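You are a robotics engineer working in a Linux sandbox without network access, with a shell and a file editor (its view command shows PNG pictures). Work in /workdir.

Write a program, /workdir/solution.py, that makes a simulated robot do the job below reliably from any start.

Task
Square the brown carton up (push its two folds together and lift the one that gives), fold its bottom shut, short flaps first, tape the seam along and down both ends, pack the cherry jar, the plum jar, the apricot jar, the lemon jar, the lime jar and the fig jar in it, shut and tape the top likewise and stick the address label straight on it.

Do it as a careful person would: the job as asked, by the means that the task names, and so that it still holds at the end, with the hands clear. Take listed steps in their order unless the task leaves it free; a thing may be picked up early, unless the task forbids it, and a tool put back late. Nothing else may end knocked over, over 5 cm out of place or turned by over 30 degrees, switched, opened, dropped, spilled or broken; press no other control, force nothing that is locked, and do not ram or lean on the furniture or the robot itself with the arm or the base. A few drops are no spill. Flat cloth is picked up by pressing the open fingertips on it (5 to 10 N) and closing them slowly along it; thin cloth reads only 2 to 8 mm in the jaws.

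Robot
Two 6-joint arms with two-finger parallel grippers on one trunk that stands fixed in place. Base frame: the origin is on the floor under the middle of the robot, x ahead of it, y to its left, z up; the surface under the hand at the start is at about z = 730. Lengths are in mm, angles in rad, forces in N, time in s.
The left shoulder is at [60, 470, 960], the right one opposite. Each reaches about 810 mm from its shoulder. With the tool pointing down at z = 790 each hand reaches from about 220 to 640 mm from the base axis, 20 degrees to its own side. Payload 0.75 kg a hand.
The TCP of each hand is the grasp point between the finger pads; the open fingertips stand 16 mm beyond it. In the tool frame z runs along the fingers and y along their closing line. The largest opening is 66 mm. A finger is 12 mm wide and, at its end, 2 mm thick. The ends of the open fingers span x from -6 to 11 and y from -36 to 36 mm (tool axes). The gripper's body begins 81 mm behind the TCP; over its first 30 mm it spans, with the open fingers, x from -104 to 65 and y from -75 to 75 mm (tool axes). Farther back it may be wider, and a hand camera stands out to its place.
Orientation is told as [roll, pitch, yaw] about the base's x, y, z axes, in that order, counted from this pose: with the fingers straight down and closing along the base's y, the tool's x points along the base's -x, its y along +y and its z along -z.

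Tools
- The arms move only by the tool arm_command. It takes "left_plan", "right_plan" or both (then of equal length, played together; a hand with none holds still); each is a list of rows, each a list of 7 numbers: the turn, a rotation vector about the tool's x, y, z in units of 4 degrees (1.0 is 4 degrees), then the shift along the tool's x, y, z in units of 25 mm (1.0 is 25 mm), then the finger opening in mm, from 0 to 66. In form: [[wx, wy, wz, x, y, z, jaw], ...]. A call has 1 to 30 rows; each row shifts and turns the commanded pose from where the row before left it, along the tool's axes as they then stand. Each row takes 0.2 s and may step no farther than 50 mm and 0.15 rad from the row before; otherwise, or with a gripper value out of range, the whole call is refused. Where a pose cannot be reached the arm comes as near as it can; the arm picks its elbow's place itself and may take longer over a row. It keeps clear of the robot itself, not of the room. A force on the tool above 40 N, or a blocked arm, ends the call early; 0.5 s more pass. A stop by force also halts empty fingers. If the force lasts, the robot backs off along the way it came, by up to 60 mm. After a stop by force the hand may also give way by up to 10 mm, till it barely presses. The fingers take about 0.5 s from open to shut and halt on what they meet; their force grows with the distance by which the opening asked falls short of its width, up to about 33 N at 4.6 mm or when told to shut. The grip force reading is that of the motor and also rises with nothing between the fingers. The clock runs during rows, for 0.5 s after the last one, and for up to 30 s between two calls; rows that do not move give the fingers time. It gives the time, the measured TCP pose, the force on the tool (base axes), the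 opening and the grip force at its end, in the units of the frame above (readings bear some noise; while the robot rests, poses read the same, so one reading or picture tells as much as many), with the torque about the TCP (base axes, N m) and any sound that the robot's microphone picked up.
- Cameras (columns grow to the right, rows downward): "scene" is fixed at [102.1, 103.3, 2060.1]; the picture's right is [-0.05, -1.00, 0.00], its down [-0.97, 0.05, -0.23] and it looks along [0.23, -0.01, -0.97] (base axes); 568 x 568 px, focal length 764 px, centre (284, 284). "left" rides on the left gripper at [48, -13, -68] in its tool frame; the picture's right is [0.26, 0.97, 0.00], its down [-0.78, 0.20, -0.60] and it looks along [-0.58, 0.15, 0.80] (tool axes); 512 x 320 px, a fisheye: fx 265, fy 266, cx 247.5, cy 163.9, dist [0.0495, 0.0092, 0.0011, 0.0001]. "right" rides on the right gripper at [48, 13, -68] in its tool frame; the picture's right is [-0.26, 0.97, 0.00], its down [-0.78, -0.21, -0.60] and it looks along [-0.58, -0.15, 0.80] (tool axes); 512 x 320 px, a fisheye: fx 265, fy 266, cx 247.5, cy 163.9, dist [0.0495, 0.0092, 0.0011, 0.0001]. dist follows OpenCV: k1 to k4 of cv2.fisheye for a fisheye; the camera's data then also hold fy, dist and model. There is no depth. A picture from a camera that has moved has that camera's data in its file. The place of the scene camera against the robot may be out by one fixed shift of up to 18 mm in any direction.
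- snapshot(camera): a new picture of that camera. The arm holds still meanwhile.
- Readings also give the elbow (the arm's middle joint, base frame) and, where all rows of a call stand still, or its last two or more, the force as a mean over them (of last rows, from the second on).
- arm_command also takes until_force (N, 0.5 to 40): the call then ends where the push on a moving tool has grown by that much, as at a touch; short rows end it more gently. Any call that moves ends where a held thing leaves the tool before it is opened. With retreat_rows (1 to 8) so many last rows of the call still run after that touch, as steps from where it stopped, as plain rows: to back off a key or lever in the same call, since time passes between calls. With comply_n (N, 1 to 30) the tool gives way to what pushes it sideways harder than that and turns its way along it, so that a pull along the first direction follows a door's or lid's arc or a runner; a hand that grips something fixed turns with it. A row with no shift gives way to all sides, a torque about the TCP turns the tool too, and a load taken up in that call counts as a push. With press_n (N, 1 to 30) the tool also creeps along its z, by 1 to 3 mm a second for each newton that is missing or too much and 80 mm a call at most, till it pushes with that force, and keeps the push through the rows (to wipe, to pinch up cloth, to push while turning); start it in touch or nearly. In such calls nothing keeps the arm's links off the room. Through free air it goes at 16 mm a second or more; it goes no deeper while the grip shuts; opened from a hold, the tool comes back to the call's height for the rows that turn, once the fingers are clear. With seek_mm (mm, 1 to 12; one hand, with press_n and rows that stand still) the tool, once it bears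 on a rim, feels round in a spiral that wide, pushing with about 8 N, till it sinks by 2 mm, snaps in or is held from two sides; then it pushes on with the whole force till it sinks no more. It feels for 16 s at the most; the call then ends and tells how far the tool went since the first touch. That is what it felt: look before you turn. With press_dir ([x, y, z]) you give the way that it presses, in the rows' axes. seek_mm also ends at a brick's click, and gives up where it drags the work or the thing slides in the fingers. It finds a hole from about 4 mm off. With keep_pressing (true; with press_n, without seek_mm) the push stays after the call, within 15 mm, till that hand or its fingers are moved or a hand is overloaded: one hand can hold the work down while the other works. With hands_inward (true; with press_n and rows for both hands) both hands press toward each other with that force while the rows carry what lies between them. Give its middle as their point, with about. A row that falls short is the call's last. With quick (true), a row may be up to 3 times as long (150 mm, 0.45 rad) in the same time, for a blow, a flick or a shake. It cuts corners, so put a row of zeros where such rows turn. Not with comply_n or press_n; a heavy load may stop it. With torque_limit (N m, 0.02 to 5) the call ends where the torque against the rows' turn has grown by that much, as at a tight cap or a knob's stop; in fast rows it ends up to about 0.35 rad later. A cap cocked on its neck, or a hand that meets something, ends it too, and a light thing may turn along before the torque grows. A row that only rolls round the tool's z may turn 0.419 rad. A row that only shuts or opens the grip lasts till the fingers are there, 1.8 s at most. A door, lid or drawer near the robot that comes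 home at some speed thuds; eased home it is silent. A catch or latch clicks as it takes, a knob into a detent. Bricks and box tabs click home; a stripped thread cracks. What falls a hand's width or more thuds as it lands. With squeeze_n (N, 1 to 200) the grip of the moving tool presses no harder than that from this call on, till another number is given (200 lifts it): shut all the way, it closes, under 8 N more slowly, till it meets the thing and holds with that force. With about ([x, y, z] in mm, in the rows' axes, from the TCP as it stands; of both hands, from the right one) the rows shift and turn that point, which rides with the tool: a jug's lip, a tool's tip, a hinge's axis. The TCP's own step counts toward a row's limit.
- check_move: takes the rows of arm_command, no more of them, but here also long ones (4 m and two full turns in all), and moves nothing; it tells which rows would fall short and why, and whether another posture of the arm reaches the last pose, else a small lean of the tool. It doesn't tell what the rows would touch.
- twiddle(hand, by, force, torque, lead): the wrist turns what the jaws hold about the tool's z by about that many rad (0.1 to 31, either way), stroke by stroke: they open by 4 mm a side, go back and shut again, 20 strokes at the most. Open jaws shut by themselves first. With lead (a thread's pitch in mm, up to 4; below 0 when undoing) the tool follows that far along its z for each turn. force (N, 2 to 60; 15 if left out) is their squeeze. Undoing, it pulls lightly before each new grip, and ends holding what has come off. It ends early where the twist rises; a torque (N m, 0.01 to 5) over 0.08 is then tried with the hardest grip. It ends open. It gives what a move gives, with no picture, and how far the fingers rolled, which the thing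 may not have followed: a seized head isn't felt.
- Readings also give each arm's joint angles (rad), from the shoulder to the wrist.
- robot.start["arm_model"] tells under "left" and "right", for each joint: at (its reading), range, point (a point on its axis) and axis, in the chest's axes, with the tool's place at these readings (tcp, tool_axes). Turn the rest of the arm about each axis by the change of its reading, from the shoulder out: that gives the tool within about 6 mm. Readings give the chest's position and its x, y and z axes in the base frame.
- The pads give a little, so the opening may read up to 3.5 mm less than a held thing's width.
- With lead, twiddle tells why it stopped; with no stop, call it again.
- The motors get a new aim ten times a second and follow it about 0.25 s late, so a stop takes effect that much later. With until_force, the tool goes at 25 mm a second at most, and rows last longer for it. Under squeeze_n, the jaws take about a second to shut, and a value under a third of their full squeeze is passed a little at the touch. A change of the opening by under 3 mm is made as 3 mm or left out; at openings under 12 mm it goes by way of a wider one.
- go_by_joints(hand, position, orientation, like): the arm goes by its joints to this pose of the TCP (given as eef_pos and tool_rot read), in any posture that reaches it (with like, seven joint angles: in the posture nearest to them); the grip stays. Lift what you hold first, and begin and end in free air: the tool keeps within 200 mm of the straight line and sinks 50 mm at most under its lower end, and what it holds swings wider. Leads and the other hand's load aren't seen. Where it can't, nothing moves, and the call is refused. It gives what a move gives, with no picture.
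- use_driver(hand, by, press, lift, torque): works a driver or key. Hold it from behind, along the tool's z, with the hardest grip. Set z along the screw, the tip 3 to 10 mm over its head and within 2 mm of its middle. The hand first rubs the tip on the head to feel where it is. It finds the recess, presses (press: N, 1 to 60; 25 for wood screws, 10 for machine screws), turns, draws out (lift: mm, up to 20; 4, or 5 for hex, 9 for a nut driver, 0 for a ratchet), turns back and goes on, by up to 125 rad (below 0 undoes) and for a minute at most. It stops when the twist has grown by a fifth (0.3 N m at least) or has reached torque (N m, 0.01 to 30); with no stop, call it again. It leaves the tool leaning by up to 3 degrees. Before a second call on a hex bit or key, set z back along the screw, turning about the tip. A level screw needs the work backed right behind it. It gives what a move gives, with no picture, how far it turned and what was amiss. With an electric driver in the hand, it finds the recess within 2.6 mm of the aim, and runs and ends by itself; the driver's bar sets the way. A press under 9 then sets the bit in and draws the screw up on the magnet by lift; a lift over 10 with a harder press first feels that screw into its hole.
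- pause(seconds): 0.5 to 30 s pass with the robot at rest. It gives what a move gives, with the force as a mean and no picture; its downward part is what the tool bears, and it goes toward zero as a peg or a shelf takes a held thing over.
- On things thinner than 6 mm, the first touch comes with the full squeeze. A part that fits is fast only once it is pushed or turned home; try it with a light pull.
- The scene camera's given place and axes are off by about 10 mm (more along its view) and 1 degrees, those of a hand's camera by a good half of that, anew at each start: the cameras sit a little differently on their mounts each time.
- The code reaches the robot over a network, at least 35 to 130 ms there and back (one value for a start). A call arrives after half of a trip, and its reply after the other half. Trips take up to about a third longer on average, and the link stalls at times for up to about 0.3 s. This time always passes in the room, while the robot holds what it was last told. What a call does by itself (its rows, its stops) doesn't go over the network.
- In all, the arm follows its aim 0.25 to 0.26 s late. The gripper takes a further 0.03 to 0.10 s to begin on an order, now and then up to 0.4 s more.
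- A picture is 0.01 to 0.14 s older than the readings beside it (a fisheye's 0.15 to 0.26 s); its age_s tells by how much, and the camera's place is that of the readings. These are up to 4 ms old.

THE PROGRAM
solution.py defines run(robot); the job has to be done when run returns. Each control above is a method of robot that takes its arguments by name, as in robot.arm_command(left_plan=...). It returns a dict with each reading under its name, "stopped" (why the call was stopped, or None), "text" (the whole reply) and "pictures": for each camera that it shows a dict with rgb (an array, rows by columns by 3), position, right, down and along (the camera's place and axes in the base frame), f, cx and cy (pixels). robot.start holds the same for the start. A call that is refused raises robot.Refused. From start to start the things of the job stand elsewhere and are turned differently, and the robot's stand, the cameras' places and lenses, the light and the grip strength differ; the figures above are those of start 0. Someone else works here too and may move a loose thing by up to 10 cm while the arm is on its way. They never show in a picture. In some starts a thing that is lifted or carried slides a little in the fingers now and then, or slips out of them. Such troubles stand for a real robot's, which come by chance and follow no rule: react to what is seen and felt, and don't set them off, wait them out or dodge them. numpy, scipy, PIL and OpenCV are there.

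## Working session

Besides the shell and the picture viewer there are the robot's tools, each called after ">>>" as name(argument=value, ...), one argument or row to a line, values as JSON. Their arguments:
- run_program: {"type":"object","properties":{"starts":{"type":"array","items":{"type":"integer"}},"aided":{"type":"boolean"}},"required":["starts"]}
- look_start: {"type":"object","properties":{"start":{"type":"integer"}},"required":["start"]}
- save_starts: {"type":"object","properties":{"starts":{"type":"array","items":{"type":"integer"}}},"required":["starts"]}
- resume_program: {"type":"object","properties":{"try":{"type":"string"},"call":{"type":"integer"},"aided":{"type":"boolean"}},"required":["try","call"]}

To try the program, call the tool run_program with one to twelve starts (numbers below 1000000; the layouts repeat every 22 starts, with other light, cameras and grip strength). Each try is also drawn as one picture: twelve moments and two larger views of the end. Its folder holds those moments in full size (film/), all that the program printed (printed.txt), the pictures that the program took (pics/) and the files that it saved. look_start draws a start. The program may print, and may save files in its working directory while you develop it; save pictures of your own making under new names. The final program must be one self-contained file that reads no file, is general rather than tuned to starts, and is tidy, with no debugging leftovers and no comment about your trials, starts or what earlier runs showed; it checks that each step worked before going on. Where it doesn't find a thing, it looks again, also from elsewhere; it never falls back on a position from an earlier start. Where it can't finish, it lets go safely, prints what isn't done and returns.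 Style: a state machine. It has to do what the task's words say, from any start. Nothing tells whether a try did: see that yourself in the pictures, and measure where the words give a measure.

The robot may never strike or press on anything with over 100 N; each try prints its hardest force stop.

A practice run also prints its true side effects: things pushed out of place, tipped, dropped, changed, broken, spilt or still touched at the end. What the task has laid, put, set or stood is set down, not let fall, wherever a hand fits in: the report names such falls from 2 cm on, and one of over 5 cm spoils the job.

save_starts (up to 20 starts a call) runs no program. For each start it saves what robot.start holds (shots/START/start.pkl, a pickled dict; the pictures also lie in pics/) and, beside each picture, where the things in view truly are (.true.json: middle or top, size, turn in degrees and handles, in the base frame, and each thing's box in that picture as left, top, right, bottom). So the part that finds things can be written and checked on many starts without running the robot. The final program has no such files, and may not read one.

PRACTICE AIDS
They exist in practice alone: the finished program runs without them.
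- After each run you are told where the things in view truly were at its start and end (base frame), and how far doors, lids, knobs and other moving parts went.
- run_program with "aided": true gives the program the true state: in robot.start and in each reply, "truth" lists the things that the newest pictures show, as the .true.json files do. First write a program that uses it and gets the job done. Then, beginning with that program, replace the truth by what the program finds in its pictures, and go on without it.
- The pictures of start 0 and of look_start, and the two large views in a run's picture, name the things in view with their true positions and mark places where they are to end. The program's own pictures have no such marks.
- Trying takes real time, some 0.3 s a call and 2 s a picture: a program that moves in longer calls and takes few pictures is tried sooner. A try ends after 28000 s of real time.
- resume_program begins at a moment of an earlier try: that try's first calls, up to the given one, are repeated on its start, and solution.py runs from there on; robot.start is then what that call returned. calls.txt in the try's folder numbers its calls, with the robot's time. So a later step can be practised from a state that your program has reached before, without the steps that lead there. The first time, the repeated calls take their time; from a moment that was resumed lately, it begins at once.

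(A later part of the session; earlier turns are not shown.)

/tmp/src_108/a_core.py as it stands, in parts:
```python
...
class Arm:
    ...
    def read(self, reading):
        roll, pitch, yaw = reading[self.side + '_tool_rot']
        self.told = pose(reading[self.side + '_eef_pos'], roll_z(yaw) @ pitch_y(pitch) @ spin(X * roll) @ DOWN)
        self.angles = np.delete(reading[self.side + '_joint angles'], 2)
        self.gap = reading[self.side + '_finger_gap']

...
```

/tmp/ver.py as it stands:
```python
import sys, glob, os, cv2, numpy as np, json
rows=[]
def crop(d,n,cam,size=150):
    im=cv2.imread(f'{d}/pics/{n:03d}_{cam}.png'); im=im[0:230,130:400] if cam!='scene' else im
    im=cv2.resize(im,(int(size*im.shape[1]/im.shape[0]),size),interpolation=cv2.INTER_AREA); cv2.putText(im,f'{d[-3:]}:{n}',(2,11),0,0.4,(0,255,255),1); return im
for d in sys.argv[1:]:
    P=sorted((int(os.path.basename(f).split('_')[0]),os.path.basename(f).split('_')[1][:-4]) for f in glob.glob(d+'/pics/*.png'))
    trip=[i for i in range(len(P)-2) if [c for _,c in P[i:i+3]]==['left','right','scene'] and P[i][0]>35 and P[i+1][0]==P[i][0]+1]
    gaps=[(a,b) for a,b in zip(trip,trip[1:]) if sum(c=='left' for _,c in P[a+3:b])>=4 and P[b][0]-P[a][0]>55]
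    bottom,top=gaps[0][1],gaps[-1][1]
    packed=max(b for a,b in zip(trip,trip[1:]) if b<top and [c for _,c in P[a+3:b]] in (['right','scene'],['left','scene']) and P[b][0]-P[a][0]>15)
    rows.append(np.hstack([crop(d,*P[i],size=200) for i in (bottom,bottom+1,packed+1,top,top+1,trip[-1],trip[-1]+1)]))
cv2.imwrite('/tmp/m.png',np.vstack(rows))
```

>>> run_program(
  starts=[177,178,179,180,181,182,183,184,185,186,190,197],
  aided=false,
)

```text
start 177: the program ran to its end; ended at 1517 s after 994 calls; force stops 0; side effects: none; picture: runs/108_start177/film.png
truly, at the start (base frame, mm): cherry jar middle [369.0, -183.0, 753.0], turned -166.0 degrees; brown carton inside top [354.0, 252.0, 808.0], turned -98.0 degrees; plum jar middle [276.0, -180.0, 753.0], turned -146.0 degrees; apricot jar middle [588.0, -264.0, 753.0], turned -96.0 degrees; lemon jar middle [346.0, -39.0, 753.0], turned 119.0 degrees; lime jar middle [628.0, 62.0, 753.0], turned -9.0 degrees; fig jar middle [490.0, -48.0, 753.0], turned -12.0 degrees; address label middle [583.0, -122.0, 805.0], turned -90.0 degrees; brown carton back wall middle [383.0, 97.0, 741.0], turned to 178.0 degrees (shut 90.0, open 0.0); brown carton back bottom flap middle [290.0, 109.0, 741.0], turned to 0.0 degrees (shut 90.0, open 0.0); brown carton right wall middle [379.0, 67.0, 734.0], turned to 2.0 degrees (shut 90.0, open 0.0); brown carton right bottom flap middle [290.0, 79.0, 734.0], turned to -0.0 degrees (shut 90.0, open 0.0); brown carton back top flap middle [476.0, 84.0, 741.0], turned to 0.0 degrees (shut 90.0, open 0.0); brown carton right top flap middle [468.0, 55.0, 734.0], turned to -0.0 degrees (shut 90.0, open 0.0); brown carton front bottom flap middle [310.0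, 258.0, 732.0], turned to 0.0 degrees (shut 90.0, open 0.0); brown carton left wall middle [407.0, 275.0, 738.0], turned to 2.0 degrees (shut 90.0, open 0.0)
truly, at the end (base frame, mm): brown carton middle [310.0, 95.0, 787.0], turned 43.0 degrees; address label middle [389.0, 11.0, 845.0], turned -50.0 degrees; growing cup middle [295.0, -335.0, 752.0], turned -90.0 degrees; chives name plate middle [280.0, -435.0, 754.0], turned -90.0 degrees; growing cup middle [385.0, -335.0, 752.0], turned -90.0 degrees; brown carton front top flap middle [336.0, 67.0, 843.0], turned to 90.1 degrees (shut 90.0, open 0.0); thyme name plate middle [280.0, -510.0, 754.0], turned -90.0 degrees; brown carton right top flap middle [413.0, 86.0, 839.0], turned to 90.0 degrees (shut 90.0, open 0.0); growing cup middle [475.0, -335.0, 752.0], turned -90.0 degrees; label rack middle [280.0, -510.0, 738.0], turned -90.0 degrees; red tape gun middle [418.0, 495.0, 759.0], turned 9.0 degrees; brown carton right wall middle [441.0, 112.0, 787.0], turned to 89.7 degrees (shut 90.0, open 0.0); basil name plate middle [280.0, -585.0, 754.0], turned -90.0 degrees; planter trough middle [396.0, -540.0, 761.0], turned -90.0 degrees; brown carton left top flap middle [313.0, -8.0, 839.0], turned to 90.0 degrees (shut 90.0, open 0.0); brown carton back top flap middle [389.0, 11.0, 843.0], turned to 90.3 degrees (shut 90.0, open 0.0)
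truly, parts that move: brown carton back wall turns from 90 (shut) to 0 (open) degrees: 178 at the start, 45 to 178 on the way, 90.3 at the end; brown carton back bottom flap turns from 90 (shut) to 0 (open) degrees: 0 at the start, -10.6 to 90.3 on the way, 90 at the end; brown carton right wall turns from 90 (shut) to 0 (open) degrees: 2 at the start, 2 to 135 on the way, 89.7 at the end; brown carton right bottom flap turns from 90 (shut) to 0 (open) degrees: -0 at the start, -2.9 to 136.5 on the way, 89.7 at the end; brown carton back top flap turns from 90 (shut) to 0 (open) degrees: 0 at the start, -83.7 to 90.3 on the way, 90.3 at the end; brown carton right top flap turns from 90 (shut) to 0 (open) degrees: -0 at the start, -84.2 to 136.3 on the way, 90 at the end; brown carton front bottom flap turns from 90 (shut) to 0 (open) degrees: 0 at the start, -1.7 to 90.3 on the way, 90 at the end; brown carton left wall turns from 90 (shut) to 0 (open) degrees: 2 at the start, 2 to 135 on the way, 89.7 at the end
pack: the carton has moved
pack: something is in the way of the jar
The carton is packed, taped and labelled.

start 178: the program ran to its end; ended at 1253 s after 787 calls; force stops 0; side effects: none; picture: runs/108_start178/film.png
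truly, at the start (base frame, mm): cherry jar middle [335.0, -103.0, 753.0], turned 49.0 degrees; brown carton inside top [330.0, 270.0, 808.0], turned -90.0 degrees; plum jar middle [287.0, -218.0, 753.0], turned 89.0 degrees; apricot jar middle [558.0, 114.0, 753.0], turned 116.0 degrees; lemon jar middle [389.0, -187.0, 753.0], turned 42.0 degrees; lime jar middle [520.0, -44.0, 753.0], turned -99.0 degrees; fig jar middle [485.0, -200.0, 753.0], turned 46.0 degrees; address label middle [610.0, -110.0, 805.0], turned -90.0 degrees; brown carton back wall middle [380.0, 120.0, 741.0], turned to 178.0 degrees (shut 90.0, open 0.0); brown carton back bottom flap middle [286.0, 120.0, 741.0], turned to 0.0 degrees (shut 90.0, open 0.0); brown carton back top flap middle [474.0, 120.0, 741.0], turned to 0.0 degrees (shut 90.0, open 0.0); brown carton left wall middle [380.0, 300.0, 738.0], turned to 2.0 degrees (shut 90.0, open 0.0); brown carton right bottom flap middle [290.0, 90.0, 734.0], turned to -0.0 degrees (shut 90.0, open 0.0); brown carton front bottom flap middle [286.0, 270.0, 732.0], turned to 0.0 degrees (shut 90.0, open 0.0); brown carton left bottom flap middle [290.0, 300.0, 738.0], turned to 0.0 degrees (shut 90.0, open 0.0); brown carton front top flap middle [474.0, 270.0, 732.0], turned to 0.0 degrees (shut 90.0, open 0.0)
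truly, at the end (base frame, mm): brown carton middle [317.0, 95.0, 787.0], turned 45.0 degrees; address label middle [403.0, 15.0, 845.0], turned -48.0 degrees; growing cup middle [295.0, -335.0, 752.0], turned -90.0 degrees; chives name plate middle [280.0, -435.0, 754.0], turned -90.0 degrees; growing cup middle [385.0, -335.0, 752.0], turned -90.0 degrees; thyme name plate middle [280.0, -510.0, 754.0], turned -90.0 degrees; brown carton front top flap middle [344.0, 68.0, 843.0], turned to 90.1 degrees (shut 90.0, open 0.0); brown carton right top flap middle [421.0, 90.0, 839.0], turned to 90.0 degrees (shut 90.0, open 0.0); label rack middle [280.0, -510.0, 738.0], turned -90.0 degrees; growing cup middle [475.0, -335.0, 752.0], turned -90.0 degrees; red tape gun middle [429.0, 500.0, 759.0], turned 12.0 degrees; brown carton right wall middle [448.0, 117.0, 787.0], turned to 89.2 degrees (shut 90.0, open 0.0); basil name plate middle [280.0, -585.0, 754.0], turned -90.0 degrees; planter trough middle [396.0, -540.0, 761.0], turned -90.0 degrees; brown carton left top flap middle [324.0, -7.0, 839.0], turned to 90.0 degrees (shut 90.0, open 0.0); brown carton left wall middle [297.0, -35.0, 787.0], turned to 89.2 degrees (shut 90.0, open 0.0)
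truly, parts that move: brown carton back wall turns from 90 (shut) to 0 (open) degrees: 178 at the start, 45 to 178 on the way, 90.8 at the end; brown carton back bottom flap turns from 90 (shut) to 0 (open) degrees: 0 at the start, -8.6 to 90.4 on the way, 90 at the end; brown carton back top flap turns from 90 (shut) to 0 (open) degrees: 0 at the start, -77.2 to 90.3 on the way, 90.3 at the end; brown carton left wall turns from 90 (shut) to 0 (open) degrees: 2 at the start, 2 to 135 on the way, 89.2 at the end; brown carton right bottom flap turns from 90 (shut) to 0 (open) degrees: -0 at the start, -2 to 136.2 on the way, 89.7 at the end; brown carton front bottom flap turns from 90 (shut) to 0 (open) degrees: 0 at the start, -1.5 to 90.4 on the way, 90 at the end; brown carton left bottom flap turns from 90 (shut) to 0 (open) degrees: 0 at the start, 0 to 138.5 on the way, 89.7 at the end; brown carton front top flap turns from 90 (shut) to 0 (open) degrees: 0 at the start, -85 to 90.3 on the way, 90.1 at the end
The carton is packed, taped and labelled.

start 179: the program ran to its end; ended at 1418 s after 856 calls; force stops 0; side effects: none; picture: runs/108_start179/film.png
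truly, at the start (base frame, mm): cherry jar middle [279.0, 0.0, 753.0], turned -156.0 degrees; brown carton inside top [398.0, 341.0, 808.0], turned -103.0 degrees; plum jar middle [320.0, -181.0, 753.0], turned 152.0 degrees; apricot jar middle [592.0, 182.0, 753.0], turned 25.0 degrees; lemon jar middle [371.0, -8.0, 753.0], turned 23.0 degrees; lime jar middle [478.0, 18.0, 753.0], turned -12.0 degrees; fig jar middle [509.0, -189.0, 753.0], turned 67.0 degrees; address label middle [626.0, -113.0, 805.0], turned -71.0 degrees; growing cup middle [295.0, -285.0, 752.0], turned -90.0 degrees; growing cup middle [385.0, -285.0, 752.0], turned -90.0 degrees; growing cup middle [475.0, -285.0, 752.0], turned -90.0 degrees; brown carton back bottom flap middle [322.0, 205.0, 741.0], turned to 0.0 degrees (shut 90.0, open 0.0); brown carton back wall middle [413.0, 184.0, 741.0], turned to 178.0 degrees (shut 90.0, open 0.0); brown carton front bottom flap middle [355.0, 351.0, 732.0], turned to 0.0 degrees (shut 90.0, open 0.0); brown carton left bottom flap middle [365.0, 379.0, 738.0], turned to 0.0 degrees (shut 90.0, open 0.0); brown carton left wall middle [453.0, 359.0, 738.0], turned to 2.0 degrees (shut 90.0, open 0.0)
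truly, at the end (base frame, mm): brown carton middle [309.0, 104.0, 787.0], turned 36.0 degrees; address label middle [371.0, 15.0, 845.0], turned -54.0 degrees; growing cup middle [295.0, -285.0, 752.0], turned -90.0 degrees; chives name plate middle [280.0, -385.0, 754.0], turned -90.0 degrees; growing cup middle [385.0, -285.0, 752.0], turned -90.0 degrees; thyme name plate middle [280.0, -460.0, 754.0], turned -90.0 degrees; label rack middle [280.0, -460.0, 738.0], turned -90.0 degrees; brown carton front top flap middle [331.0, 73.0, 843.0], turned to 90.2 degrees (shut 90.0, open 0.0); brown carton right top flap middle [410.0, 83.0, 839.0], turned to 90.0 degrees (shut 90.0, open 0.0); basil name plate middle [280.0, -535.0, 754.0], turned -90.0 degrees; growing cup middle [475.0, -285.0, 752.0], turned -90.0 degrees; planter trough middle [396.0, -490.0, 761.0], turned -90.0 degrees; brown carton right wall middle [441.0, 105.0, 787.0], turned to 89.5 degrees (shut 90.0, open 0.0); brown carton left top flap middle [300.0, 1.0, 839.0], turned to 90.0 degrees (shut 90.0, open 0.0); dipstick middle [280.0, -625.0, 770.0], turned -90.0 degrees; red tape gun middle [435.0, 547.0, 759.0], turned -2.0 degrees
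truly, parts that move: brown carton back bottom flap turns from 90 (shut) to 0 (open) degrees: 0 at the start, -9 to 90.3 on the way, 90 at the end; brown carton back wall turns from 90 (shut) to 0 (open) degrees: 178 at the start, 45 to 178 on the way, 90.5 at the end; brown carton front bottom flap turns from 90 (shut) to 0 (open) degrees: 0 at the start, -1.5 to 90.3 on the way, 90 at the end; brown carton left bottom flap turns from 90 (shut) to 0 (open) degrees: 0 at the start, -0.4 to 137.3 on the way, 89.7 at the end; brown carton left wall turns from 90 (shut) to 0 (open) degrees: 2 at the start, 2 to 135 on the way, 89.5 at the end; brown carton right bottom flap turns from 90 (shut) to 0 (open) degrees: -0 at the start, -0.2 to 136.5 on the way, 89.7 at the end; brown carton left top flap turns from 90 (shut) to 0 (open) degrees: 0 at the start, -89.9 to 134.9 on the way, 90 at the end; brown carton front top flap turns from 90 (shut) to 0 (open) degrees: 0 at the start, -85.9 to 90.4 on the way, 90.2 at the end
return_gun: a move was cut short: stopped in row 5 (left hand): the held thing left the tool; the commanded pose is now the measured one
The carton is packed, taped and labelled.

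start 180: the program ran to its end; ended at 1304 s after 798 calls; force stops 0; side effects: none; picture: runs/108_start180/film.png
truly, at the start (base frame, mm): cherry jar middle [581.0, 57.0, 753.0], turned 38.0 degrees; brown carton inside top [388.0, 233.0, 808.0], turned -102.0 degrees; plum jar middle [317.0, -96.0, 753.0], turned 159.0 degrees; apricot jar middle [421.0, -97.0, 753.0], turned -144.0 degrees; lemon jar middle [261.0, -246.0, 753.0], turned -76.0 degrees; lime jar middle [342.0, -216.0, 753.0], turned -108.0 degrees; fig jar middle [519.0, -154.0, 753.0], turned 15.0 degrees; address label middle [647.0, -99.0, 805.0], turned -96.0 degrees; brown carton left wall middle [442.0, 252.0, 738.0], turned to 2.0 degrees (shut 90.0, open 0.0); brown carton left bottom flap middle [354.0, 271.0, 738.0], turned to 0.0 degrees (shut 90.0, open 0.0); brown carton front bottom flap middle [344.0, 242.0, 732.0], turned to 0.0 degrees (shut 90.0, open 0.0); brown carton back wall middle [405.0, 76.0, 741.0], turned to 178.0 degrees (shut 90.0, open 0.0); brown carton back bottom flap middle [313.0, 95.0, 741.0], turned to 0.0 degrees (shut 90.0, open 0.0); growing cup middle [385.0, -335.0, 752.0], turned -90.0 degrees; brown carton left top flap middle [530.0, 233.0, 738.0], turned to 0.0 degrees (shut 90.0, open 0.0); brown carton front top flap middle [528.0, 203.0, 732.0], turned to 0.0 degrees (shut 90.0, open 0.0)
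truly, at the end (base frame, mm): brown carton middle [317.0, 101.0, 787.0], turned 37.0 degrees; address label middle [378.0, 12.0, 845.0], turned -53.0 degrees; growing cup middle [295.0, -335.0, 752.0], turned -90.0 degrees; chives name plate middle [280.0, -435.0, 754.0], turned -90.0 degrees; growing cup middle [385.0, -335.0, 752.0], turned -90.0 degrees; thyme name plate middle [280.0, -510.0, 754.0], turned -90.0 degrees; brown carton front top flap middle [340.0, 71.0, 843.0], turned to 90.1 degrees (shut 90.0, open 0.0); label rack middle [280.0, -510.0, 738.0], turned -90.0 degrees; growing cup middle [475.0, -335.0, 752.0], turned -90.0 degrees; brown carton right top flap middle [419.0, 81.0, 839.0], turned to 89.9 degrees (shut 90.0, open 0.0); basil name plate middle [280.0, -585.0, 754.0], turned -90.0 degrees; planter trough middle [396.0, -540.0, 761.0], turned -90.0 degrees; brown carton right wall middle [449.0, 104.0, 787.0], turned to 89.7 degrees (shut 90.0, open 0.0); brown carton left top flap middle [309.0, -1.0, 839.0], turned to 89.9 degrees (shut 90.0, open 0.0); brown carton back top flap middle [387.0, 9.0, 843.0], turned to 90.2 degrees (shut 90.0, open 0.0); red tape gun middle [453.0, 508.0, 759.0], turned 8.0 degrees
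truly, parts that move: brown carton left wall turns from 90 (shut) to 0 (open) degrees: 2 at the start, 2 to 135 on the way, 89.7 at the end; brown carton left bottom flap turns from 90 (shut) to 0 (open) degrees: 0 at the start, 0 to 138.7 on the way, 89.7 at the end; brown carton front bottom flap turns from 90 (shut) to 0 (open) degrees: 0 at the start, -1.5 to 90.4 on the way, 90 at the end; brown carton back wall turns from 90 (shut) to 0 (open) degrees: 178 at the start, 45 to 178 on the way, 90.3 at the end; brown carton back bottom flap turns from 90 (shut) to 0 (open) degrees: 0 at the start, -9.9 to 90.3 on the way, 90 at the end; brown carton left top flap turns from 90 (shut) to 0 (open) degrees: 0 at the start, -87.5 to 135.5 on the way, 89.9 at the end; brown carton front top flap turns from 90 (shut) to 0 (open) degrees: 0 at the start, -85.7 to 90.4 on the way, 90.1 at the end; brown carton right wall turns from 90 (shut) to 0 (open) degrees: 2 at the start, 2 to 135 on the way, 89.7 at the end
The carton is packed, taped and labelled.

start 181: the program ran to its end; ended at 1409 s after 849 calls; force stops 0; side effects: none; picture: runs/108_start181/film.png
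truly, at the start (base frame, mm): cherry jar middle [510.0, -243.0, 753.0], turned 130.0 degrees; brown carton inside top [364.0, 241.0, 808.0], turned -80.0 degrees; plum jar middle [281.0, -6.0, 753.0], turned 16.0 degrees; apricot jar middle [359.0, -101.0, 753.0], turned -83.0 degrees; lemon jar middle [526.0, -153.0, 753.0], turned -93.0 degrees; lime jar middle [482.0, -50.0, 753.0], turned -115.0 degrees; fig jar middle [296.0, -190.0, 753.0], turned -169.0 degrees; address label middle [622.0, -117.0, 805.0], turned -110.0 degrees; brown carton back wall middle [439.0, 102.0, 741.0], turned to 178.0 degrees (shut 90.0, open 0.0); brown carton back bottom flap middle [347.0, 85.0, 741.0], turned to 0.0 degrees (shut 90.0, open 0.0); growing cup middle [385.0, -335.0, 752.0], turned -90.0 degrees; brown carton front bottom flap middle [320.0, 233.0, 732.0], turned to 0.0 degrees (shut 90.0, open 0.0); brown carton left wall middle [407.0, 279.0, 738.0], turned to 2.0 degrees (shut 90.0, open 0.0); brown carton left bottom flap middle [318.0, 263.0, 738.0], turned to 0.0 degrees (shut 90.0, open 0.0); brown carton right wall middle [445.0, 72.0, 734.0], turned to 2.0 degrees (shut 90.0, open 0.0); brown carton right bottom flap middle [356.0, 56.0, 734.0], turned to -0.0 degrees (shut 90.0, open 0.0)
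truly, at the end (base frame, mm): brown carton middle [329.0, 92.0, 787.0], turned 42.0 degrees; address label middle [404.0, 10.0, 845.0], turned -48.0 degrees; growing cup middle [295.0, -335.0, 752.0], turned -90.0 degrees; chives name plate middle [280.0, -435.0, 754.0], turned -90.0 degrees; growing cup middle [385.0, -335.0, 752.0], turned -90.0 degrees; thyme name plate middle [280.0, -510.0, 754.0], turned -90.0 degrees; brown carton front top flap middle [354.0, 64.0, 843.0], turned to 90.2 degrees (shut 90.0, open 0.0); growing cup middle [475.0, -335.0, 752.0], turned -90.0 degrees; label rack middle [280.0, -510.0, 738.0], turned -90.0 degrees; brown carton right top flap middle [431.0, 82.0, 839.0], turned to 89.9 degrees (shut 90.0, open 0.0); planter trough middle [396.0, -540.0, 761.0], turned -90.0 degrees; basil name plate middle [280.0, -585.0, 754.0], turned -90.0 degrees; brown carton left top flap middle [330.0, -10.0, 839.0], turned to 89.9 degrees (shut 90.0, open 0.0); brown carton right wall middle [460.0, 108.0, 787.0], turned to 89.7 degrees (shut 90.0, open 0.0); red tape gun middle [493.0, 466.0, 759.0], turned -7.0 degrees; brown carton left wall middle [302.0, -36.0, 787.0], turned to 89.7 degrees (shut 90.0, open 0.0)
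truly, parts that move: brown carton back wall turns from 90 (shut) to 0 (open) degrees: 178 at the start, 45 to 178 on the way, 90.3 at the end; brown carton back bottom flap turns from 90 (shut) to 0 (open) degrees: 0 at the start, -10.2 to 90.3 on the way, 90 at the end; brown carton front bottom flap turns from 90 (shut) to 0 (open) degrees: 0 at the start, -1.5 to 90.3 on the way, 90 at the end; brown carton left wall turns from 90 (shut) to 0 (open) degrees: 2 at the start, 2 to 135 on the way, 89.7 at the end; brown carton left bottom flap turns from 90 (shut) to 0 (open) degrees: 0 at the start, 0 to 137.5 on the way, 89.7 at the end; brown carton right wall turns from 90 (shut) to 0 (open) degrees: 2 at the start, 2 to 135 on the way, 89.7 at the end; brown carton right bottom flap turns from 90 (shut) to 0 (open) degrees: -0 at the start, -1.6 to 136.3 on the way, 89.7 at the end; brown carton left top flap turns from 90 (shut) to 0 (open) degrees: 0 at the start, -88.7 to 130.2 on the way, 89.9 at the end
The carton is packed, taped and labelled.

start 182: the program ran to its end; ended at 1474 s after 930 calls; force stops 0; side effects: none; picture: runs/108_start182/film.png
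truly, at the start (base frame, mm): cherry jar middle [316.0, -30.0, 753.0], turned -52.0 degrees; brown carton inside top [330.0, 270.0, 808.0], turned -90.0 degrees; plum jar middle [555.0, 76.0, 753.0], turned 30.0 degrees; apricot jar middle [405.0, -60.0, 753.0], turned -99.0 degrees; lemon jar middle [480.0, -29.0, 753.0], turned 163.0 degrees; lime jar middle [556.0, 176.0, 753.0], turned -127.0 degrees; fig jar middle [315.0, -118.0, 753.0], turned -168.0 degrees; address label middle [610.0, -110.0, 805.0], turned -90.0 degrees; brown carton back wall middle [380.0, 120.0, 741.0], turned to 178.0 degrees (shut 90.0, open 0.0); brown carton left wall middle [380.0, 300.0, 738.0], turned to 2.0 degrees (shut 90.0, open 0.0); brown carton back top flap middle [474.0, 120.0, 741.0], turned to 0.0 degrees (shut 90.0, open 0.0); brown carton right wall middle [380.0, 90.0, 734.0], turned to 2.0 degrees (shut 90.0, open 0.0); brown carton front top flap middle [474.0, 270.0, 732.0], turned to 0.0 degrees (shut 90.0, open 0.0); brown carton back bottom flap middle [286.0, 120.0, 741.0], turned to 0.0 degrees (shut 90.0, open 0.0); brown carton left top flap middle [470.0, 300.0, 738.0], turned to 0.0 degrees (shut 90.0, open 0.0); brown carton front bottom flap middle [286.0, 270.0, 732.0], turned to 0.0 degrees (shut 90.0, open 0.0)
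truly, at the end (base frame, mm): brown carton middle [316.0, 94.0, 787.0], turned 46.0 degrees; address label middle [401.0, 15.0, 845.0], turned -46.0 degrees; growing cup middle [295.0, -335.0, 752.0], turned -90.0 degrees; chives name plate middle [280.0, -435.0, 754.0], turned -90.0 degrees; growing cup middle [385.0, -335.0, 752.0], turned -90.0 degrees; thyme name plate middle [280.0, -510.0, 754.0], turned -90.0 degrees; brown carton front top flap middle [343.0, 67.0, 843.0], turned to 90.2 degrees (shut 90.0, open 0.0); label rack middle [280.0, -510.0, 738.0], turned -90.0 degrees; growing cup middle [475.0, -335.0, 752.0], turned -90.0 degrees; brown carton right top flap middle [419.0, 89.0, 839.0], turned to 90.0 degrees (shut 90.0, open 0.0); basil name plate middle [280.0, -585.0, 754.0], turned -90.0 degrees; planter trough middle [396.0, -540.0, 761.0], turned -90.0 degrees; brown carton left top flap middle [323.0, -9.0, 839.0], turned to 90.0 degrees (shut 90.0, open 0.0); brown carton right wall middle [446.0, 117.0, 787.0], turned to 89.8 degrees (shut 90.0, open 0.0); red tape gun middle [432.0, 498.0, 759.0], turned 11.0 degrees; brown carton left wall middle [297.0, -37.0, 787.0], turned to 89.8 degrees (shut 90.0, open 0.0)
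truly, parts that move: brown carton back wall turns from 90 (shut) to 0 (open) degrees: 178 at the start, 45 to 178 on the way, 90.2 at the end; brown carton left wall turns from 90 (shut) to 0 (open) degrees: 2 at the start, 2 to 135 on the way, 89.8 at the end; brown carton back top flap turns from 90 (shut) to 0 (open) degrees: 0 at the start, -81.8 to 90.3 on the way, 90.3 at the end; brown carton right wall turns from 90 (shut) to 0 (open) degrees: 2 at the start, 2 to 135 on the way, 89.8 at the end; brown carton front top flap turns from 90 (shut) to 0 (open) degrees: 0 at the start, -84.4 to 90.3 on the way, 90.2 at the end; brown carton back bottom flap turns from 90 (shut) to 0 (open) degrees: 0 at the start, -9.1 to 90.3 on the way, 90 at the end; brown carton left top flap turns from 90 (shut) to 0 (open) degrees: 0 at the start, -88.6 to 129.3 on the way, 90 at the end; brown carton front bottom flap turns from 90 (shut) to 0 (open) degrees: 0 at the start, -1.7 to 90.4 on the way, 90 at the end
The carton is packed, taped and labelled.

start 183: the program ran to its end; ended at 1321 s after 810 calls; force stops 0; side effects: none; picture: runs/108_start183/film.png
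truly, at the start (base frame, mm): cherry jar middle [342.0, -253.0, 753.0], turned 133.0 degrees; brown carton inside top [338.0, 264.0, 808.0], turned -115.0 degrees; plum jar middle [524.0, -87.0, 753.0], turned -131.0 degrees; apricot jar middle [569.0, 183.0, 753.0], turned 28.0 degrees; lemon jar middle [442.0, -199.0, 753.0], turned -32.0 degrees; lime jar middle [577.0, -4.0, 753.0], turned 88.0 degrees; fig jar middle [388.0, -88.0, 753.0], turned 173.0 degrees; address label middle [629.0, -173.0, 805.0], turned -81.0 degrees; brown carton back wall middle [320.0, 107.0, 741.0], turned to 178.0 degrees (shut 90.0, open 0.0); brown carton left wall middle [396.0, 270.0, 738.0], turned to 2.0 degrees (shut 90.0, open 0.0); brown carton front top flap middle [468.0, 203.0, 732.0], turned to 0.0 degrees (shut 90.0, open 0.0); brown carton back top flap middle [405.0, 67.0, 741.0], turned to 0.0 degrees (shut 90.0, open 0.0); brown carton left top flap middle [477.0, 232.0, 738.0], turned to 0.0 degrees (shut 90.0, open 0.0); brown carton right wall middle [307.0, 80.0, 734.0], turned to 2.0 degrees (shut 90.0, open 0.0); brown carton front bottom flap middle [298.0, 283.0, 732.0], turned to 0.0 degrees (shut 90.0, open 0.0); brown carton left bottom flap middle [314.0, 308.0, 738.0], turned to 0.0 degrees (shut 90.0, open 0.0)
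truly, at the end (base frame, mm): brown carton middle [325.0, 87.0, 787.0], turned 40.0 degrees; address label middle [392.0, 0.0, 845.0], turned -51.0 degrees; growing cup middle [295.0, -335.0, 752.0], turned -90.0 degrees; chives name plate middle [280.0, -435.0, 754.0], turned -90.0 degrees; growing cup middle [385.0, -335.0, 752.0], turned -90.0 degrees; thyme name plate middle [280.0, -510.0, 754.0], turned -90.0 degrees; growing cup middle [475.0, -335.0, 752.0], turned -90.0 degrees; label rack middle [280.0, -510.0, 738.0], turned -90.0 degrees; brown carton front top flap middle [349.0, 58.0, 843.0], turned to 90.2 degrees (shut 90.0, open 0.0); brown carton right top flap middle [427.0, 72.0, 839.0], turned to 89.9 degrees (shut 90.0, open 0.0); planter trough middle [396.0, -540.0, 761.0], turned -90.0 degrees; basil name plate middle [280.0, -585.0, 754.0], turned -90.0 degrees; brown carton left top flap middle [322.0, -16.0, 839.0], turned to 89.9 degrees (shut 90.0, open 0.0); brown carton left wall middle [293.0, -40.0, 787.0], turned to 89.6 degrees (shut 90.0, open 0.0); red tape gun middle [461.0, 486.0, 759.0], turned 6.0 degrees; brown carton right wall middle [457.0, 97.0, 787.0], turned to 89.6 degrees (shut 90.0, open 0.0)
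truly, parts that move: brown carton back wall turns from 90 (shut) to 0 (open) degrees: 178 at the start, 45 to 178 on the way, 90.4 at the end; brown carton left wall turns from 90 (shut) to 0 (open) degrees: 2 at the start, 2 to 135 on the way, 89.6 at the end; brown carton front top flap turns from 90 (shut) to 0 (open) degrees: 0 at the start, -84.7 to 90.3 on the way, 90.2 at the end; brown carton back top flap turns from 90 (shut) to 0 (open) degrees: 0 at the start, -84.9 to 90.3 on the way, 90.2 at the end; brown carton left top flap turns from 90 (shut) to 0 (open) degrees: 0 at the start, -88.9 to 127.7 on the way, 89.9 at the end; brown carton right wall turns from 90 (shut) to 0 (open) degrees: 2 at the start, 2 to 135 on the way, 89.6 at the end; brown carton front bottom flap turns from 90 (shut) to 0 (open) degrees: 0 at the start, -2.4 to 90.4 on the way, 90 at the end; brown carton left bottom flap turns from 90 (shut) to 0 (open) degrees: 0 at the start, -0.2 to 137.4 on the way, 89.7 at the end
The carton is packed, taped and labelled.

start 184: the program ran to its end; ended at 1459 s after 966 calls; force stops 0; side effects: none; picture: runs/108_start184/film.png
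truly, at the start (base frame, mm): cherry jar middle [576.0, 150.0, 753.0], turned 94.0 degrees; brown carton inside top [346.0, 296.0, 808.0], turned -106.0 degrees; plum jar middle [519.0, -121.0, 753.0], turned -11.0 degrees; apricot jar middle [414.0, -29.0, 753.0], turned -72.0 degrees; lemon jar middle [411.0, -123.0, 753.0], turned -104.0 degrees; lime jar middle [584.0, 13.0, 753.0], turned 28.0 degrees; fig jar middle [395.0, -215.0, 753.0], turned -159.0 degrees; address label middle [602.0, -122.0, 805.0], turned -88.0 degrees; brown carton back wall middle [352.0, 138.0, 741.0], turned to 178.0 degrees (shut 90.0, open 0.0); brown carton back bottom flap middle [262.0, 164.0, 741.0], turned to 0.0 degrees (shut 90.0, open 0.0); brown carton right wall middle [344.0, 109.0, 734.0], turned to 2.0 degrees (shut 90.0, open 0.0); brown carton right bottom flap middle [258.0, 134.0, 734.0], turned to -0.0 degrees (shut 90.0, open 0.0); brown carton back top flap middle [443.0, 112.0, 741.0], turned to 0.0 degrees (shut 90.0, open 0.0); brown carton front bottom flap middle [304.0, 308.0, 732.0], turned to 0.0 degrees (shut 90.0, open 0.0); brown carton left wall middle [402.0, 311.0, 738.0], turned to 2.0 degrees (shut 90.0, open 0.0); brown carton left bottom flap middle [316.0, 336.0, 738.0], turned to 0.0 degrees (shut 90.0, open 0.0)
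truly, at the end (base frame, mm): brown carton middle [319.0, 91.0, 787.0], turned 37.0 degrees; address label middle [388.0, 3.0, 845.0], turned -54.0 degrees; growing cup middle [295.0, -335.0, 752.0], turned -90.0 degrees; chives name plate middle [280.0, -435.0, 754.0], turned -90.0 degrees; growing cup middle [385.0, -335.0, 752.0], turned -90.0 degrees; thyme name plate middle [280.0, -510.0, 754.0], turned -90.0 degrees; brown carton front top flap middle [342.0, 60.0, 843.0], turned to 90.1 degrees (shut 90.0, open 0.0); growing cup middle [475.0, -335.0, 752.0], turned -90.0 degrees; label rack middle [280.0, -510.0, 738.0], turned -90.0 degrees; brown carton right top flap middle [421.0, 70.0, 839.0], turned to 89.9 degrees (shut 90.0, open 0.0); planter trough middle [396.0, -540.0, 761.0], turned -90.0 degrees; basil name plate middle [280.0, -585.0, 754.0], turned -90.0 degrees; brown carton left top flap middle [311.0, -12.0, 839.0], turned to 89.9 degrees (shut 90.0, open 0.0); red tape gun middle [453.0, 485.0, 759.0], turned 7.0 degrees; brown carton left wall middle [280.0, -35.0, 787.0], turned to 89.4 degrees (shut 90.0, open 0.0); brown carton right wall middle [452.0, 93.0, 787.0], turned to 89.4 degrees (shut 90.0, open 0.0)
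truly, parts that move: brown carton back wall turns from 90 (shut) to 0 (open) degrees: 178 at the start, 45 to 178 on the way, 90.6 at the end; brown carton back bottom flap turns from 90 (shut) to 0 (open) degrees: 0 at the start, -10.8 to 90.3 on the way, 90 at the end; brown carton right wall turns from 90 (shut) to 0 (open) degrees: 2 at the start, 2 to 135 on the way, 89.4 at the end; brown carton right bottom flap turns from 90 (shut) to 0 (open) degrees: -0 at the start, -0 to 136.7 on the way, 89.7 at the end; brown carton back top flap turns from 90 (shut) to 0 (open) degrees: 0 at the start, -82.4 to 90.3 on the way, 90.2 at the end; brown carton front bottom flap turns from 90 (shut) to 0 (open) degrees: 0 at the start, -2.5 to 90.4 on the way, 90 at the end; brown carton left wall turns from 90 (shut) to 0 (open) degrees: 2 at the start, 2 to 135 on the way, 89.4 at the end; brown carton left bottom flap turns from 90 (shut) to 0 (open) degrees: 0 at the start, 0 to 138.7 on the way, 89.7 at the end
fetch_gun: a move was cut short: stopped in row 7 (left hand): the held thing left the tool; the commanded pose is now the measured one
return_gun: a move was cut short: stopped in row 18 (left hand): the held thing left the tool; the commanded pose is now the measured one
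pack: a move was cut short: stopped in row 5 (right hand): the held thing left the tool; the commanded pose is now the measured one
fetch_gun: a move was cut short: stopped in row 5 (left hand): the held thing left the tool; the commanded pose is now the measured one
The carton is packed, taped and labelled.

start 185: the program ran to its end; ended at 1327 s after 842 calls; force stops 0; side effects: none; picture: runs/108_start185/film.png
truly, at the start (base frame, mm): cherry jar middle [307.0, -33.0, 753.0], turned -11.0 degrees; brown carton inside top [269.0, 248.0, 808.0], turned -92.0 degrees; plum jar middle [582.0, 7.0, 753.0], turned 52.0 degrees; apricot jar middle [467.0, -52.0, 753.0], turned -68.0 degrees; lemon jar middle [431.0, -196.0, 753.0], turned 116.0 degrees; lime jar middle [571.0, 174.0, 753.0], turned -161.0 degrees; fig jar middle [326.0, -169.0, 753.0], turned -70.0 degrees; address label middle [549.0, -195.0, 805.0], turned -78.0 degrees; brown carton back wall middle [313.0, 96.0, 741.0], turned to 178.0 degrees (shut 90.0, open 0.0); brown carton right wall middle [312.0, 66.0, 734.0], turned to 2.0 degrees (shut 90.0, open 0.0); brown carton back top flap middle [407.0, 93.0, 741.0], turned to 0.0 degrees (shut 90.0, open 0.0); brown carton back bottom flap middle [220.0, 99.0, 741.0], turned to 0.0 degrees (shut 90.0, open 0.0); brown carton right bottom flap middle [222.0, 69.0, 734.0], turned to -0.0 degrees (shut 90.0, open 0.0); brown carton left wall middle [319.0, 276.0, 738.0], turned to 2.0 degrees (shut 90.0, open 0.0); brown carton front top flap middle [412.0, 243.0, 732.0], turned to 0.0 degrees (shut 90.0, open 0.0); brown carton front bottom flap middle [224.0, 249.0, 732.0], turned to 0.0 degrees (shut 90.0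, open 0.0)
truly, at the end (base frame, mm): brown carton middle [311.0, 102.0, 787.0], turned 42.0 degrees; address label middle [387.0, 15.0, 845.0], turned -50.0 degrees; growing cup middle [295.0, -335.0, 752.0], turned -90.0 degrees; chives name plate middle [280.0, -435.0, 754.0], turned -90.0 degrees; growing cup middle [384.0, -336.0, 752.0], turned -90.0 degrees; thyme name plate middle [280.0, -510.0, 754.0], turned -90.0 degrees; brown carton front top flap middle [337.0, 74.0, 843.0], turned to 90.1 degrees (shut 90.0, open 0.0); brown carton right top flap middle [414.0, 92.0, 839.0], turned to 90.0 degrees (shut 90.0, open 0.0); label rack middle [280.0, -510.0, 738.0], turned -90.0 degrees; growing cup middle [475.0, -335.0, 752.0], turned -90.0 degrees; basil name plate middle [280.0, -585.0, 754.0], turned -90.0 degrees; planter trough middle [396.0, -540.0, 761.0], turned -90.0 degrees; brown carton right wall middle [442.0, 117.0, 787.0], turned to 89.8 degrees (shut 90.0, open 0.0); brown carton left top flap middle [312.0, -1.0, 839.0], turned to 90.0 degrees (shut 90.0, open 0.0); brown carton back top flap middle [389.0, 17.0, 843.0], turned to 90.3 degrees (shut 90.0, open 0.0); brown carton left wall middle [284.0, -26.0, 787.0], turned to 89.8 degrees (shut 90.0, open 0.0)
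truly, parts that move: brown carton back wall turns from 90 (shut) to 0 (open) degrees: 178 at the start, 45 to 178 on the way, 90.2 at the end; brown carton right wall turns from 90 (shut) to 0 (open) degrees: 2 at the start, 2 to 135 on the way, 89.8 at the end; brown carton back top flap turns from 90 (shut) to 0 (open) degrees: 0 at the start, -87.9 to 90.3 on the way, 90.3 at the end; brown carton back bottom flap turns from 90 (shut) to 0 (open) degrees: 0 at the start, -7.5 to 90.3 on the way, 90 at the end; brown carton right bottom flap turns from 90 (shut) to 0 (open) degrees: -0 at the start, -0 to 136.9 on the way, 89.7 at the end; brown carton left wall turns from 90 (shut) to 0 (open) degrees: 2 at the start, 2 to 135 on the way, 89.8 at the end; brown carton front top flap turns from 90 (shut) to 0 (open) degrees: 0 at the start, -86.5 to 90.3 on the way, 90.1 at the end; brown carton front bottom flap turns from 90 (shut) to 0 (open) degrees: 0 at the start, -1 to 90.4 on the way, 90 at the end
The carton is packed, taped and labelled.

start 186: the program ran to its end; ended at 1341 s after 861 calls; force stops 0; side effects: none; picture: runs/108_start186/film.png
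truly, at the start (base frame, mm): cherry jar middle [553.0, 51.0, 753.0], turned -111.0 degrees; brown carton inside top [330.0, 270.0, 808.0], turned -90.0 degrees; plum jar middle [336.0, -229.0, 753.0], turned -7.0 degrees; apricot jar middle [469.0, -48.0, 753.0], turned -19.0 degrees; lemon jar middle [284.0, -156.0, 753.0], turned -153.0 degrees; lime jar middle [496.0, -193.0, 753.0], turned -39.0 degrees; fig jar middle [556.0, 153.0, 753.0], turned 94.0 degrees; address label middle [610.0, -110.0, 805.0], turned -90.0 degrees; chives seedling middle [495.0, -740.0, 772.0], turned -90.0 degrees; dipstick middle [280.0, -675.0, 770.0], turned -90.0 degrees; brown carton left top flap middle [470.0, 300.0, 738.0], turned to 0.0 degrees (shut 90.0, open 0.0); brown carton front top flap middle [474.0, 270.0, 732.0], turned to 0.0 degrees (shut 90.0, open 0.0); brown carton left wall middle [380.0, 300.0, 738.0], turned to 2.0 degrees (shut 90.0, open 0.0); dipstick block middle [280.0, -675.0, 744.0], turned -90.0 degrees; brown carton back top flap middle [474.0, 120.0, 741.0], turned to 0.0 degrees (shut 90.0, open 0.0); brown carton back wall middle [380.0, 120.0, 741.0], turned to 178.0 degrees (shut 90.0, open 0.0)
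truly, at the end (base frame, mm): brown carton middle [305.0, 105.0, 787.0], turned 39.0 degrees; address label middle [375.0, 16.0, 845.0], turned -55.0 degrees; growing cup middle [295.0, -335.0, 752.0], turned -90.0 degrees; chives name plate middle [280.0, -435.0, 754.0], turned -90.0 degrees; growing cup middle [385.0, -335.0, 752.0], turned -90.0 degrees; brown carton front top flap middle [330.0, 76.0, 843.0], turned to 90.2 degrees (shut 90.0, open 0.0); thyme name plate middle [280.0, -510.0, 754.0], turned -90.0 degrees; brown carton right top flap middle [407.0, 89.0, 839.0], turned to 90.0 degrees (shut 90.0, open 0.0); growing cup middle [475.0, -335.0, 752.0], turned -90.0 degrees; label rack middle [280.0, -510.0, 738.0], turned -90.0 degrees; red tape gun middle [428.0, 495.0, 759.0], turned 11.0 degrees; brown carton right wall middle [437.0, 114.0, 787.0], turned to 89.8 degrees (shut 90.0, open 0.0); basil name plate middle [280.0, -585.0, 754.0], turned -90.0 degrees; planter trough middle [396.0, -540.0, 761.0], turned -90.0 degrees; brown carton left top flap middle [301.0, 2.0, 839.0], turned to 90.0 degrees (shut 90.0, open 0.0); brown carton back top flap middle [379.0, 16.0, 843.0], turned to 90.3 degrees (shut 90.0, open 0.0)
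truly, parts that move: brown carton left top flap turns from 90 (shut) to 0 (open) degrees: 0 at the start, -86.8 to 132.9 on the way, 90 at the end; brown carton front top flap turns from 90 (shut) to 0 (open) degrees: 0 at the start, -85.7 to 90.3 on the way, 90.2 at the end; brown carton left wall turns from 90 (shut) to 0 (open) degrees: 2 at the start, 2 to 135 on the way, 89.8 at the end; brown carton back top flap turns from 90 (shut) to 0 (open) degrees: 0 at the start, -83.1 to 90.3 on the way, 90.3 at the end; brown carton back wall turns from 90 (shut) to 0 (open) degrees: 178 at the start, 45 to 178 on the way, 90.2 at the end; brown carton left bottom flap turns from 90 (shut) to 0 (open) degrees: 0 at the start, 0 to 137.7 on the way, 89.7 at the end; brown carton front bottom flap turns from 90 (shut) to 0 (open) degrees: 0 at the start, -1.4 to 90.4 on the way, 90 at the end; brown carton back bottom flap turns from 90 (shut) to 0 (open) degrees: 0 at the start, -4.8 to 90.3 on the way, 90 at the end
The carton is packed, taped and labelled.

start 190: the program ran to its end; ended at 1446 s after 892 calls; force stops 0; side effects: lemon jar was let fall 2 cm into its place; picture: runs/108_start190/film.png
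truly, at the start (base frame, mm): cherry jar middle [359.0, -1.0, 753.0], turned 149.0 degrees; brown carton inside top [431.0, 351.0, 808.0], turned -128.0 degrees; plum jar middle [496.0, -199.0, 753.0], turned 54.0 degrees; apricot jar middle [432.0, -75.0, 753.0], turned -180.0 degrees; lemon jar middle [354.0, -158.0, 753.0], turned -41.0 degrees; lime jar middle [453.0, 20.0, 753.0], turned -69.0 degrees; fig jar middle [531.0, -53.0, 753.0], turned -21.0 degrees; address label middle [640.0, -84.0, 805.0], turned -81.0 degrees; dipstick middle [280.0, -625.0, 770.0], turned -90.0 degrees; chives seedling middle [495.0, -690.0, 772.0], turned -90.0 degrees; dipstick block middle [280.0, -625.0, 744.0], turned -90.0 degrees; brown carton right wall middle [360.0, 178.0, 734.0], turned to 2.0 degrees (shut 90.0, open 0.0); brown carton back wall middle [379.0, 202.0, 741.0], turned to 178.0 degrees (shut 90.0, open 0.0); brown carton right bottom flap middle [289.0, 234.0, 734.0], turned to -0.0 degrees (shut 90.0, open 0.0); brown carton right top flap middle [431.0, 123.0, 734.0], turned to -0.0 degrees (shut 90.0, open 0.0); brown carton back bottom flap middle [304.0, 260.0, 741.0], turned to 0.0 degrees (shut 90.0, open 0.0)
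truly, at the end (base frame, mm): brown carton middle [302.0, 90.0, 787.0], turned 34.0 degrees; address label middle [365.0, -2.0, 845.0], turned -56.0 degrees; chives name plate middle [280.0, -385.0, 754.0], turned -90.0 degrees; growing cup middle [295.0, -285.0, 752.0], turned -90.0 degrees; thyme name plate middle [280.0, -460.0, 754.0], turned -90.0 degrees; growing cup middle [385.0, -285.0, 752.0], turned -90.0 degrees; label rack middle [280.0, -460.0, 738.0], turned -90.0 degrees; brown carton front top flap middle [324.0, 58.0, 843.0], turned to 90.2 degrees (shut 90.0, open 0.0); basil name plate middle [280.0, -535.0, 754.0], turned -90.0 degrees; planter trough middle [396.0, -490.0, 761.0], turned -90.0 degrees; growing cup middle [475.0, -285.0, 752.0], turned -90.0 degrees; brown carton right top flap middle [403.0, 65.0, 839.0], turned to 90.0 degrees (shut 90.0, open 0.0); brown carton left top flap middle [289.0, -12.0, 839.0], turned to 90.0 degrees (shut 90.0, open 0.0); dipstick middle [280.0, -625.0, 770.0], turned -90.0 degrees; brown carton right wall middle [434.0, 87.0, 787.0], turned to 89.7 degrees (shut 90.0, open 0.0); brown carton left wall middle [258.0, -34.0, 787.0], turned to 89.7 degrees (shut 90.0, open 0.0)
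truly, parts that move: brown carton right wall turns from 90 (shut) to 0 (open) degrees: 2 at the start, 2 to 135 on the way, 89.7 at the end; brown carton back wall turns from 90 (shut) to 0 (open) degrees: 178 at the start, 45 to 178 on the way, 90.3 at the end; brown carton right bottom flap turns from 90 (shut) to 0 (open) degrees: -0 at the start, -0 to 136.4 on the way, 89.7 at the end; brown carton right top flap turns from 90 (shut) to 0 (open) degrees: -0 at the start, -83.3 to 136.3 on the way, 90 at the end; brown carton back bottom flap turns from 90 (shut) to 0 (open) degrees: 0 at the start, -9.6 to 90.3 on the way, 90 at the end; brown carton front bottom flap turns from 90 (shut) to 0 (open) degrees: 0 at the start, -1.5 to 90.4 on the way, 90 at the end; brown carton left bottom flap turns from 90 (shut) to 0 (open) degrees: 0 at the start, 0 to 137.7 on the way, 89.7 at the end; brown carton left top flap turns from 90 (shut) to 0 (open) degrees: 0 at the start, -89.3 to 132.2 on the way, 90 at the end
The carton is packed, taped and labelled.

start 197: the program ran to its end; ended at 1554 s after 974 calls; force stops 0; side effects: none; picture: runs/108_start197/film.png
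truly, at the start (base frame, mm): cherry jar middle [667.0, 264.0, 753.0], turned 72.0 degrees; brown carton inside top [401.0, 392.0, 808.0], turned -74.0 degrees; plum jar middle [319.0, -48.0, 753.0], turned -109.0 degrees; apricot jar middle [450.0, 70.0, 753.0], turned -41.0 degrees; lemon jar middle [429.0, -90.0, 753.0], turned -21.0 degrees; lime jar middle [531.0, 67.0, 753.0], turned -178.0 degrees; fig jar middle [526.0, -95.0, 753.0], turned 76.0 degrees; address label middle [639.0, 68.0, 805.0], turned -109.0 degrees; brown carton back bottom flap middle [399.0, 236.0, 741.0], turned to 0.0 degrees (shut 90.0, open 0.0); brown carton front bottom flap middle [359.0, 380.0, 732.0], turned to 0.0 degrees (shut 90.0, open 0.0); brown carton left bottom flap middle [354.0, 410.0, 738.0], turned to 0.0 degrees (shut 90.0, open 0.0); brown carton back wall middle [489.0, 261.0, 741.0], turned to 178.0 degrees (shut 90.0, open 0.0); brown carton left wall middle [441.0, 435.0, 738.0], turned to 2.0 degrees (shut 90.0, open 0.0); brown carton right bottom flap middle [411.0, 208.0, 734.0], turned to -0.0 degrees (shut 90.0, open 0.0); growing cup middle [345.0, -185.0, 752.0], turned -90.0 degrees; brown carton back top flap middle [580.0, 286.0, 741.0], turned to 0.0 degrees (shut 90.0, open 0.0)
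truly, at the end (base frame, mm): brown carton middle [307.0, 94.0, 787.0], turned 34.0 degrees; address label middle [367.0, 0.0, 845.0], turned -56.0 degrees; thyme name plate middle [330.0, -360.0, 754.0], turned -90.0 degrees; chives name plate middle [330.0, -285.0, 754.0], turned -90.0 degrees; basil name plate middle [330.0, -435.0, 754.0], turned -90.0 degrees; label rack middle [330.0, -360.0, 738.0], turned -90.0 degrees; dipstick middle [330.0, -525.0, 770.0], turned -90.0 degrees; brown carton front top flap middle [328.0, 63.0, 843.0], turned to 90.1 degrees (shut 90.0, open 0.0); growing cup middle [345.0, -185.0, 752.0], turned -90.0 degrees; planter trough middle [446.0, -390.0, 761.0], turned -90.0 degrees; brown carton right top flap middle [407.0, 69.0, 839.0], turned to 90.0 degrees (shut 90.0, open 0.0); dipstick block middle [330.0, -525.0, 744.0], turned -90.0 degrees; growing cup middle [435.0, -185.0, 752.0], turned -90.0 degrees; brown carton right wall middle [439.0, 90.0, 787.0], turned to 89.7 degrees (shut 90.0, open 0.0); brown carton left top flap middle [293.0, -7.0, 839.0], turned to 90.0 degrees (shut 90.0, open 0.0); brown carton back top flap middle [372.0, -1.0, 843.0], turned to 90.3 degrees (shut 90.0, open 0.0)
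truly, parts that move: brown carton back bottom flap turns from 90 (shut) to 0 (open) degrees: 0 at the start, -8.9 to 90.4 on the way, 90 at the end; brown carton front bottom flap turns from 90 (shut) to 0 (open) degrees: 0 at the start, -1.5 to 90.4 on the way, 90 at the end; brown carton left bottom flap turns from 90 (shut) to 0 (open) degrees: 0 at the start, -0.1 to 138 on the way, 89.7 at the end; brown carton back wall turns from 90 (shut) to 0 (open) degrees: 178 at the start, 45 to 178 on the way, 90.3 at the end; brown carton left wall turns from 90 (shut) to 0 (open) degrees: 2 at the start, 2 to 135 on the way, 89.7 at the end; brown carton right bottom flap turns from 90 (shut) to 0 (open) degrees: -0 at the start, -0.7 to 136 on the way, 89.7 at the end; brown carton back top flap turns from 90 (shut) to 0 (open) degrees: 0 at the start, -83.1 to 90.3 on the way, 90.3 at the end; brown carton front top flap turns from 90 (shut) to 0 (open) degrees: 0 at the start, -84.9 to 90.4 on the way, 90.1 at the end
make_room: a move was cut short: stopped in row 5 (right hand): the held thing left the tool; the commanded pose is now the measured one
pack: the cherry jar is not in the hand
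The carton is packed, taped and labelled.
```

```bash
cd /workdir; python3 - <<'EOF'
s=open('/tmp/ver.py').read()
s=s.replace("packed=max(b for a,b in zip(trip,trip[1:]) if b<top and [c for _,c in P[a+3:b]] in (['right','scene'],['left','scene']) and P[b][0]-P[a][0]>15)",
"packed=max(b for a,b in zip(trip,trip[1:]) if b<gaps[-1][0] and len(P[a+3:b])>=2 and P[b-1][1]=='scene' and P[b-2][1]!='scene' and 8<P[b][0]-P[b-1][0]<22)")
s=s.replace("gaps=[(a,b) for a,b in zip(trip,trip[1:]) if sum(c=='left' for _,c in P[a+3:b])>=4 and P[b][0]-P[a][0]>55]","gaps=[(a,b) for a,b in zip(trip,trip[1:]) if sum(c=='left' for _,c in P[a+3:b])>=4 and P[b][0]-P[a][0]>55 and P[a][0]>200]")
open('/tmp/ver.py','w').write(s)
EOF
python3 /tmp/ver.py runs/108_start17[7-9] runs/108_start18[0-2]; cp /tmp/m.png /tmp/m1.png; python3 /tmp/ver.py runs/108_start18[3-6] runs/108_start19?; for s in 177 190; do ls runs/108_start$s/pics | grep "^[4-8][0-9][0-9]_.*png" | sed 's/.png//' | tr '\n' ' '; echo; done
```

```text
416_left 417_right 419_scene 431_left 432_right 434_scene 446_left 447_right 449_scene 461_left 462_right 464_scene 471_right 475_scene 485_left 486_right 488_scene 492_left 496_scene 509_left 510_right 512_scene 519_right 523_scene 536_left 537_right 539_scene 551_left 552_right 554_scene 561_right 574_left 575_right 577_scene 584_right 588_scene 602_left 603_right 605_scene 611_right 626_left 627_right 629_scene 636_right 640_scene 665_left 666_right 668_scene 675_right 679_scene 694_left 695_right 697_scene 708_left 709_right 711_scene 717_right 721_scene 733_left 734_right 736_scene 743_left 758_left 759_right 761_scene 768_left 772_scene 785_left 786_right 788_scene 800_left 801_right 803_scene 815_left 816_right 818_scene 848_left 849_right 851_scene 863_left 864_right 866_scene 867_scene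 870_left 871_right 878_left 890_left 897_left 
418_left 419_right 421_scene 455_left 456_right 458_scene 469_left 470_right 472_scene 484_left 485_right 487_scene 499_left 500_right 502_scene 509_right 513_scene 528_left 529_right 531_scene 538_right 542_scene 556_left 557_right 559_scene 566_right 570_scene 584_left 585_right 587_scene 593_right 597_scene 611_left 612_right 614_scene 621_right 625_scene 638_left 639_right 641_scene 648_right 664_left 665_right 667_scene 672_right 676_scene 690_left 691_right 693_scene 705_left 706_right 708_scene 718_left 719_right 721_scene 751_left 752_right 754_scene 766_left 767_right 769_scene 770_scene 773_left 774_right 781_left 792_left 799_left 805_scene 809_left 822_left 841_left 866_left 867_right 869_scene 870_scene 873_left 874_right 892_scene 
```

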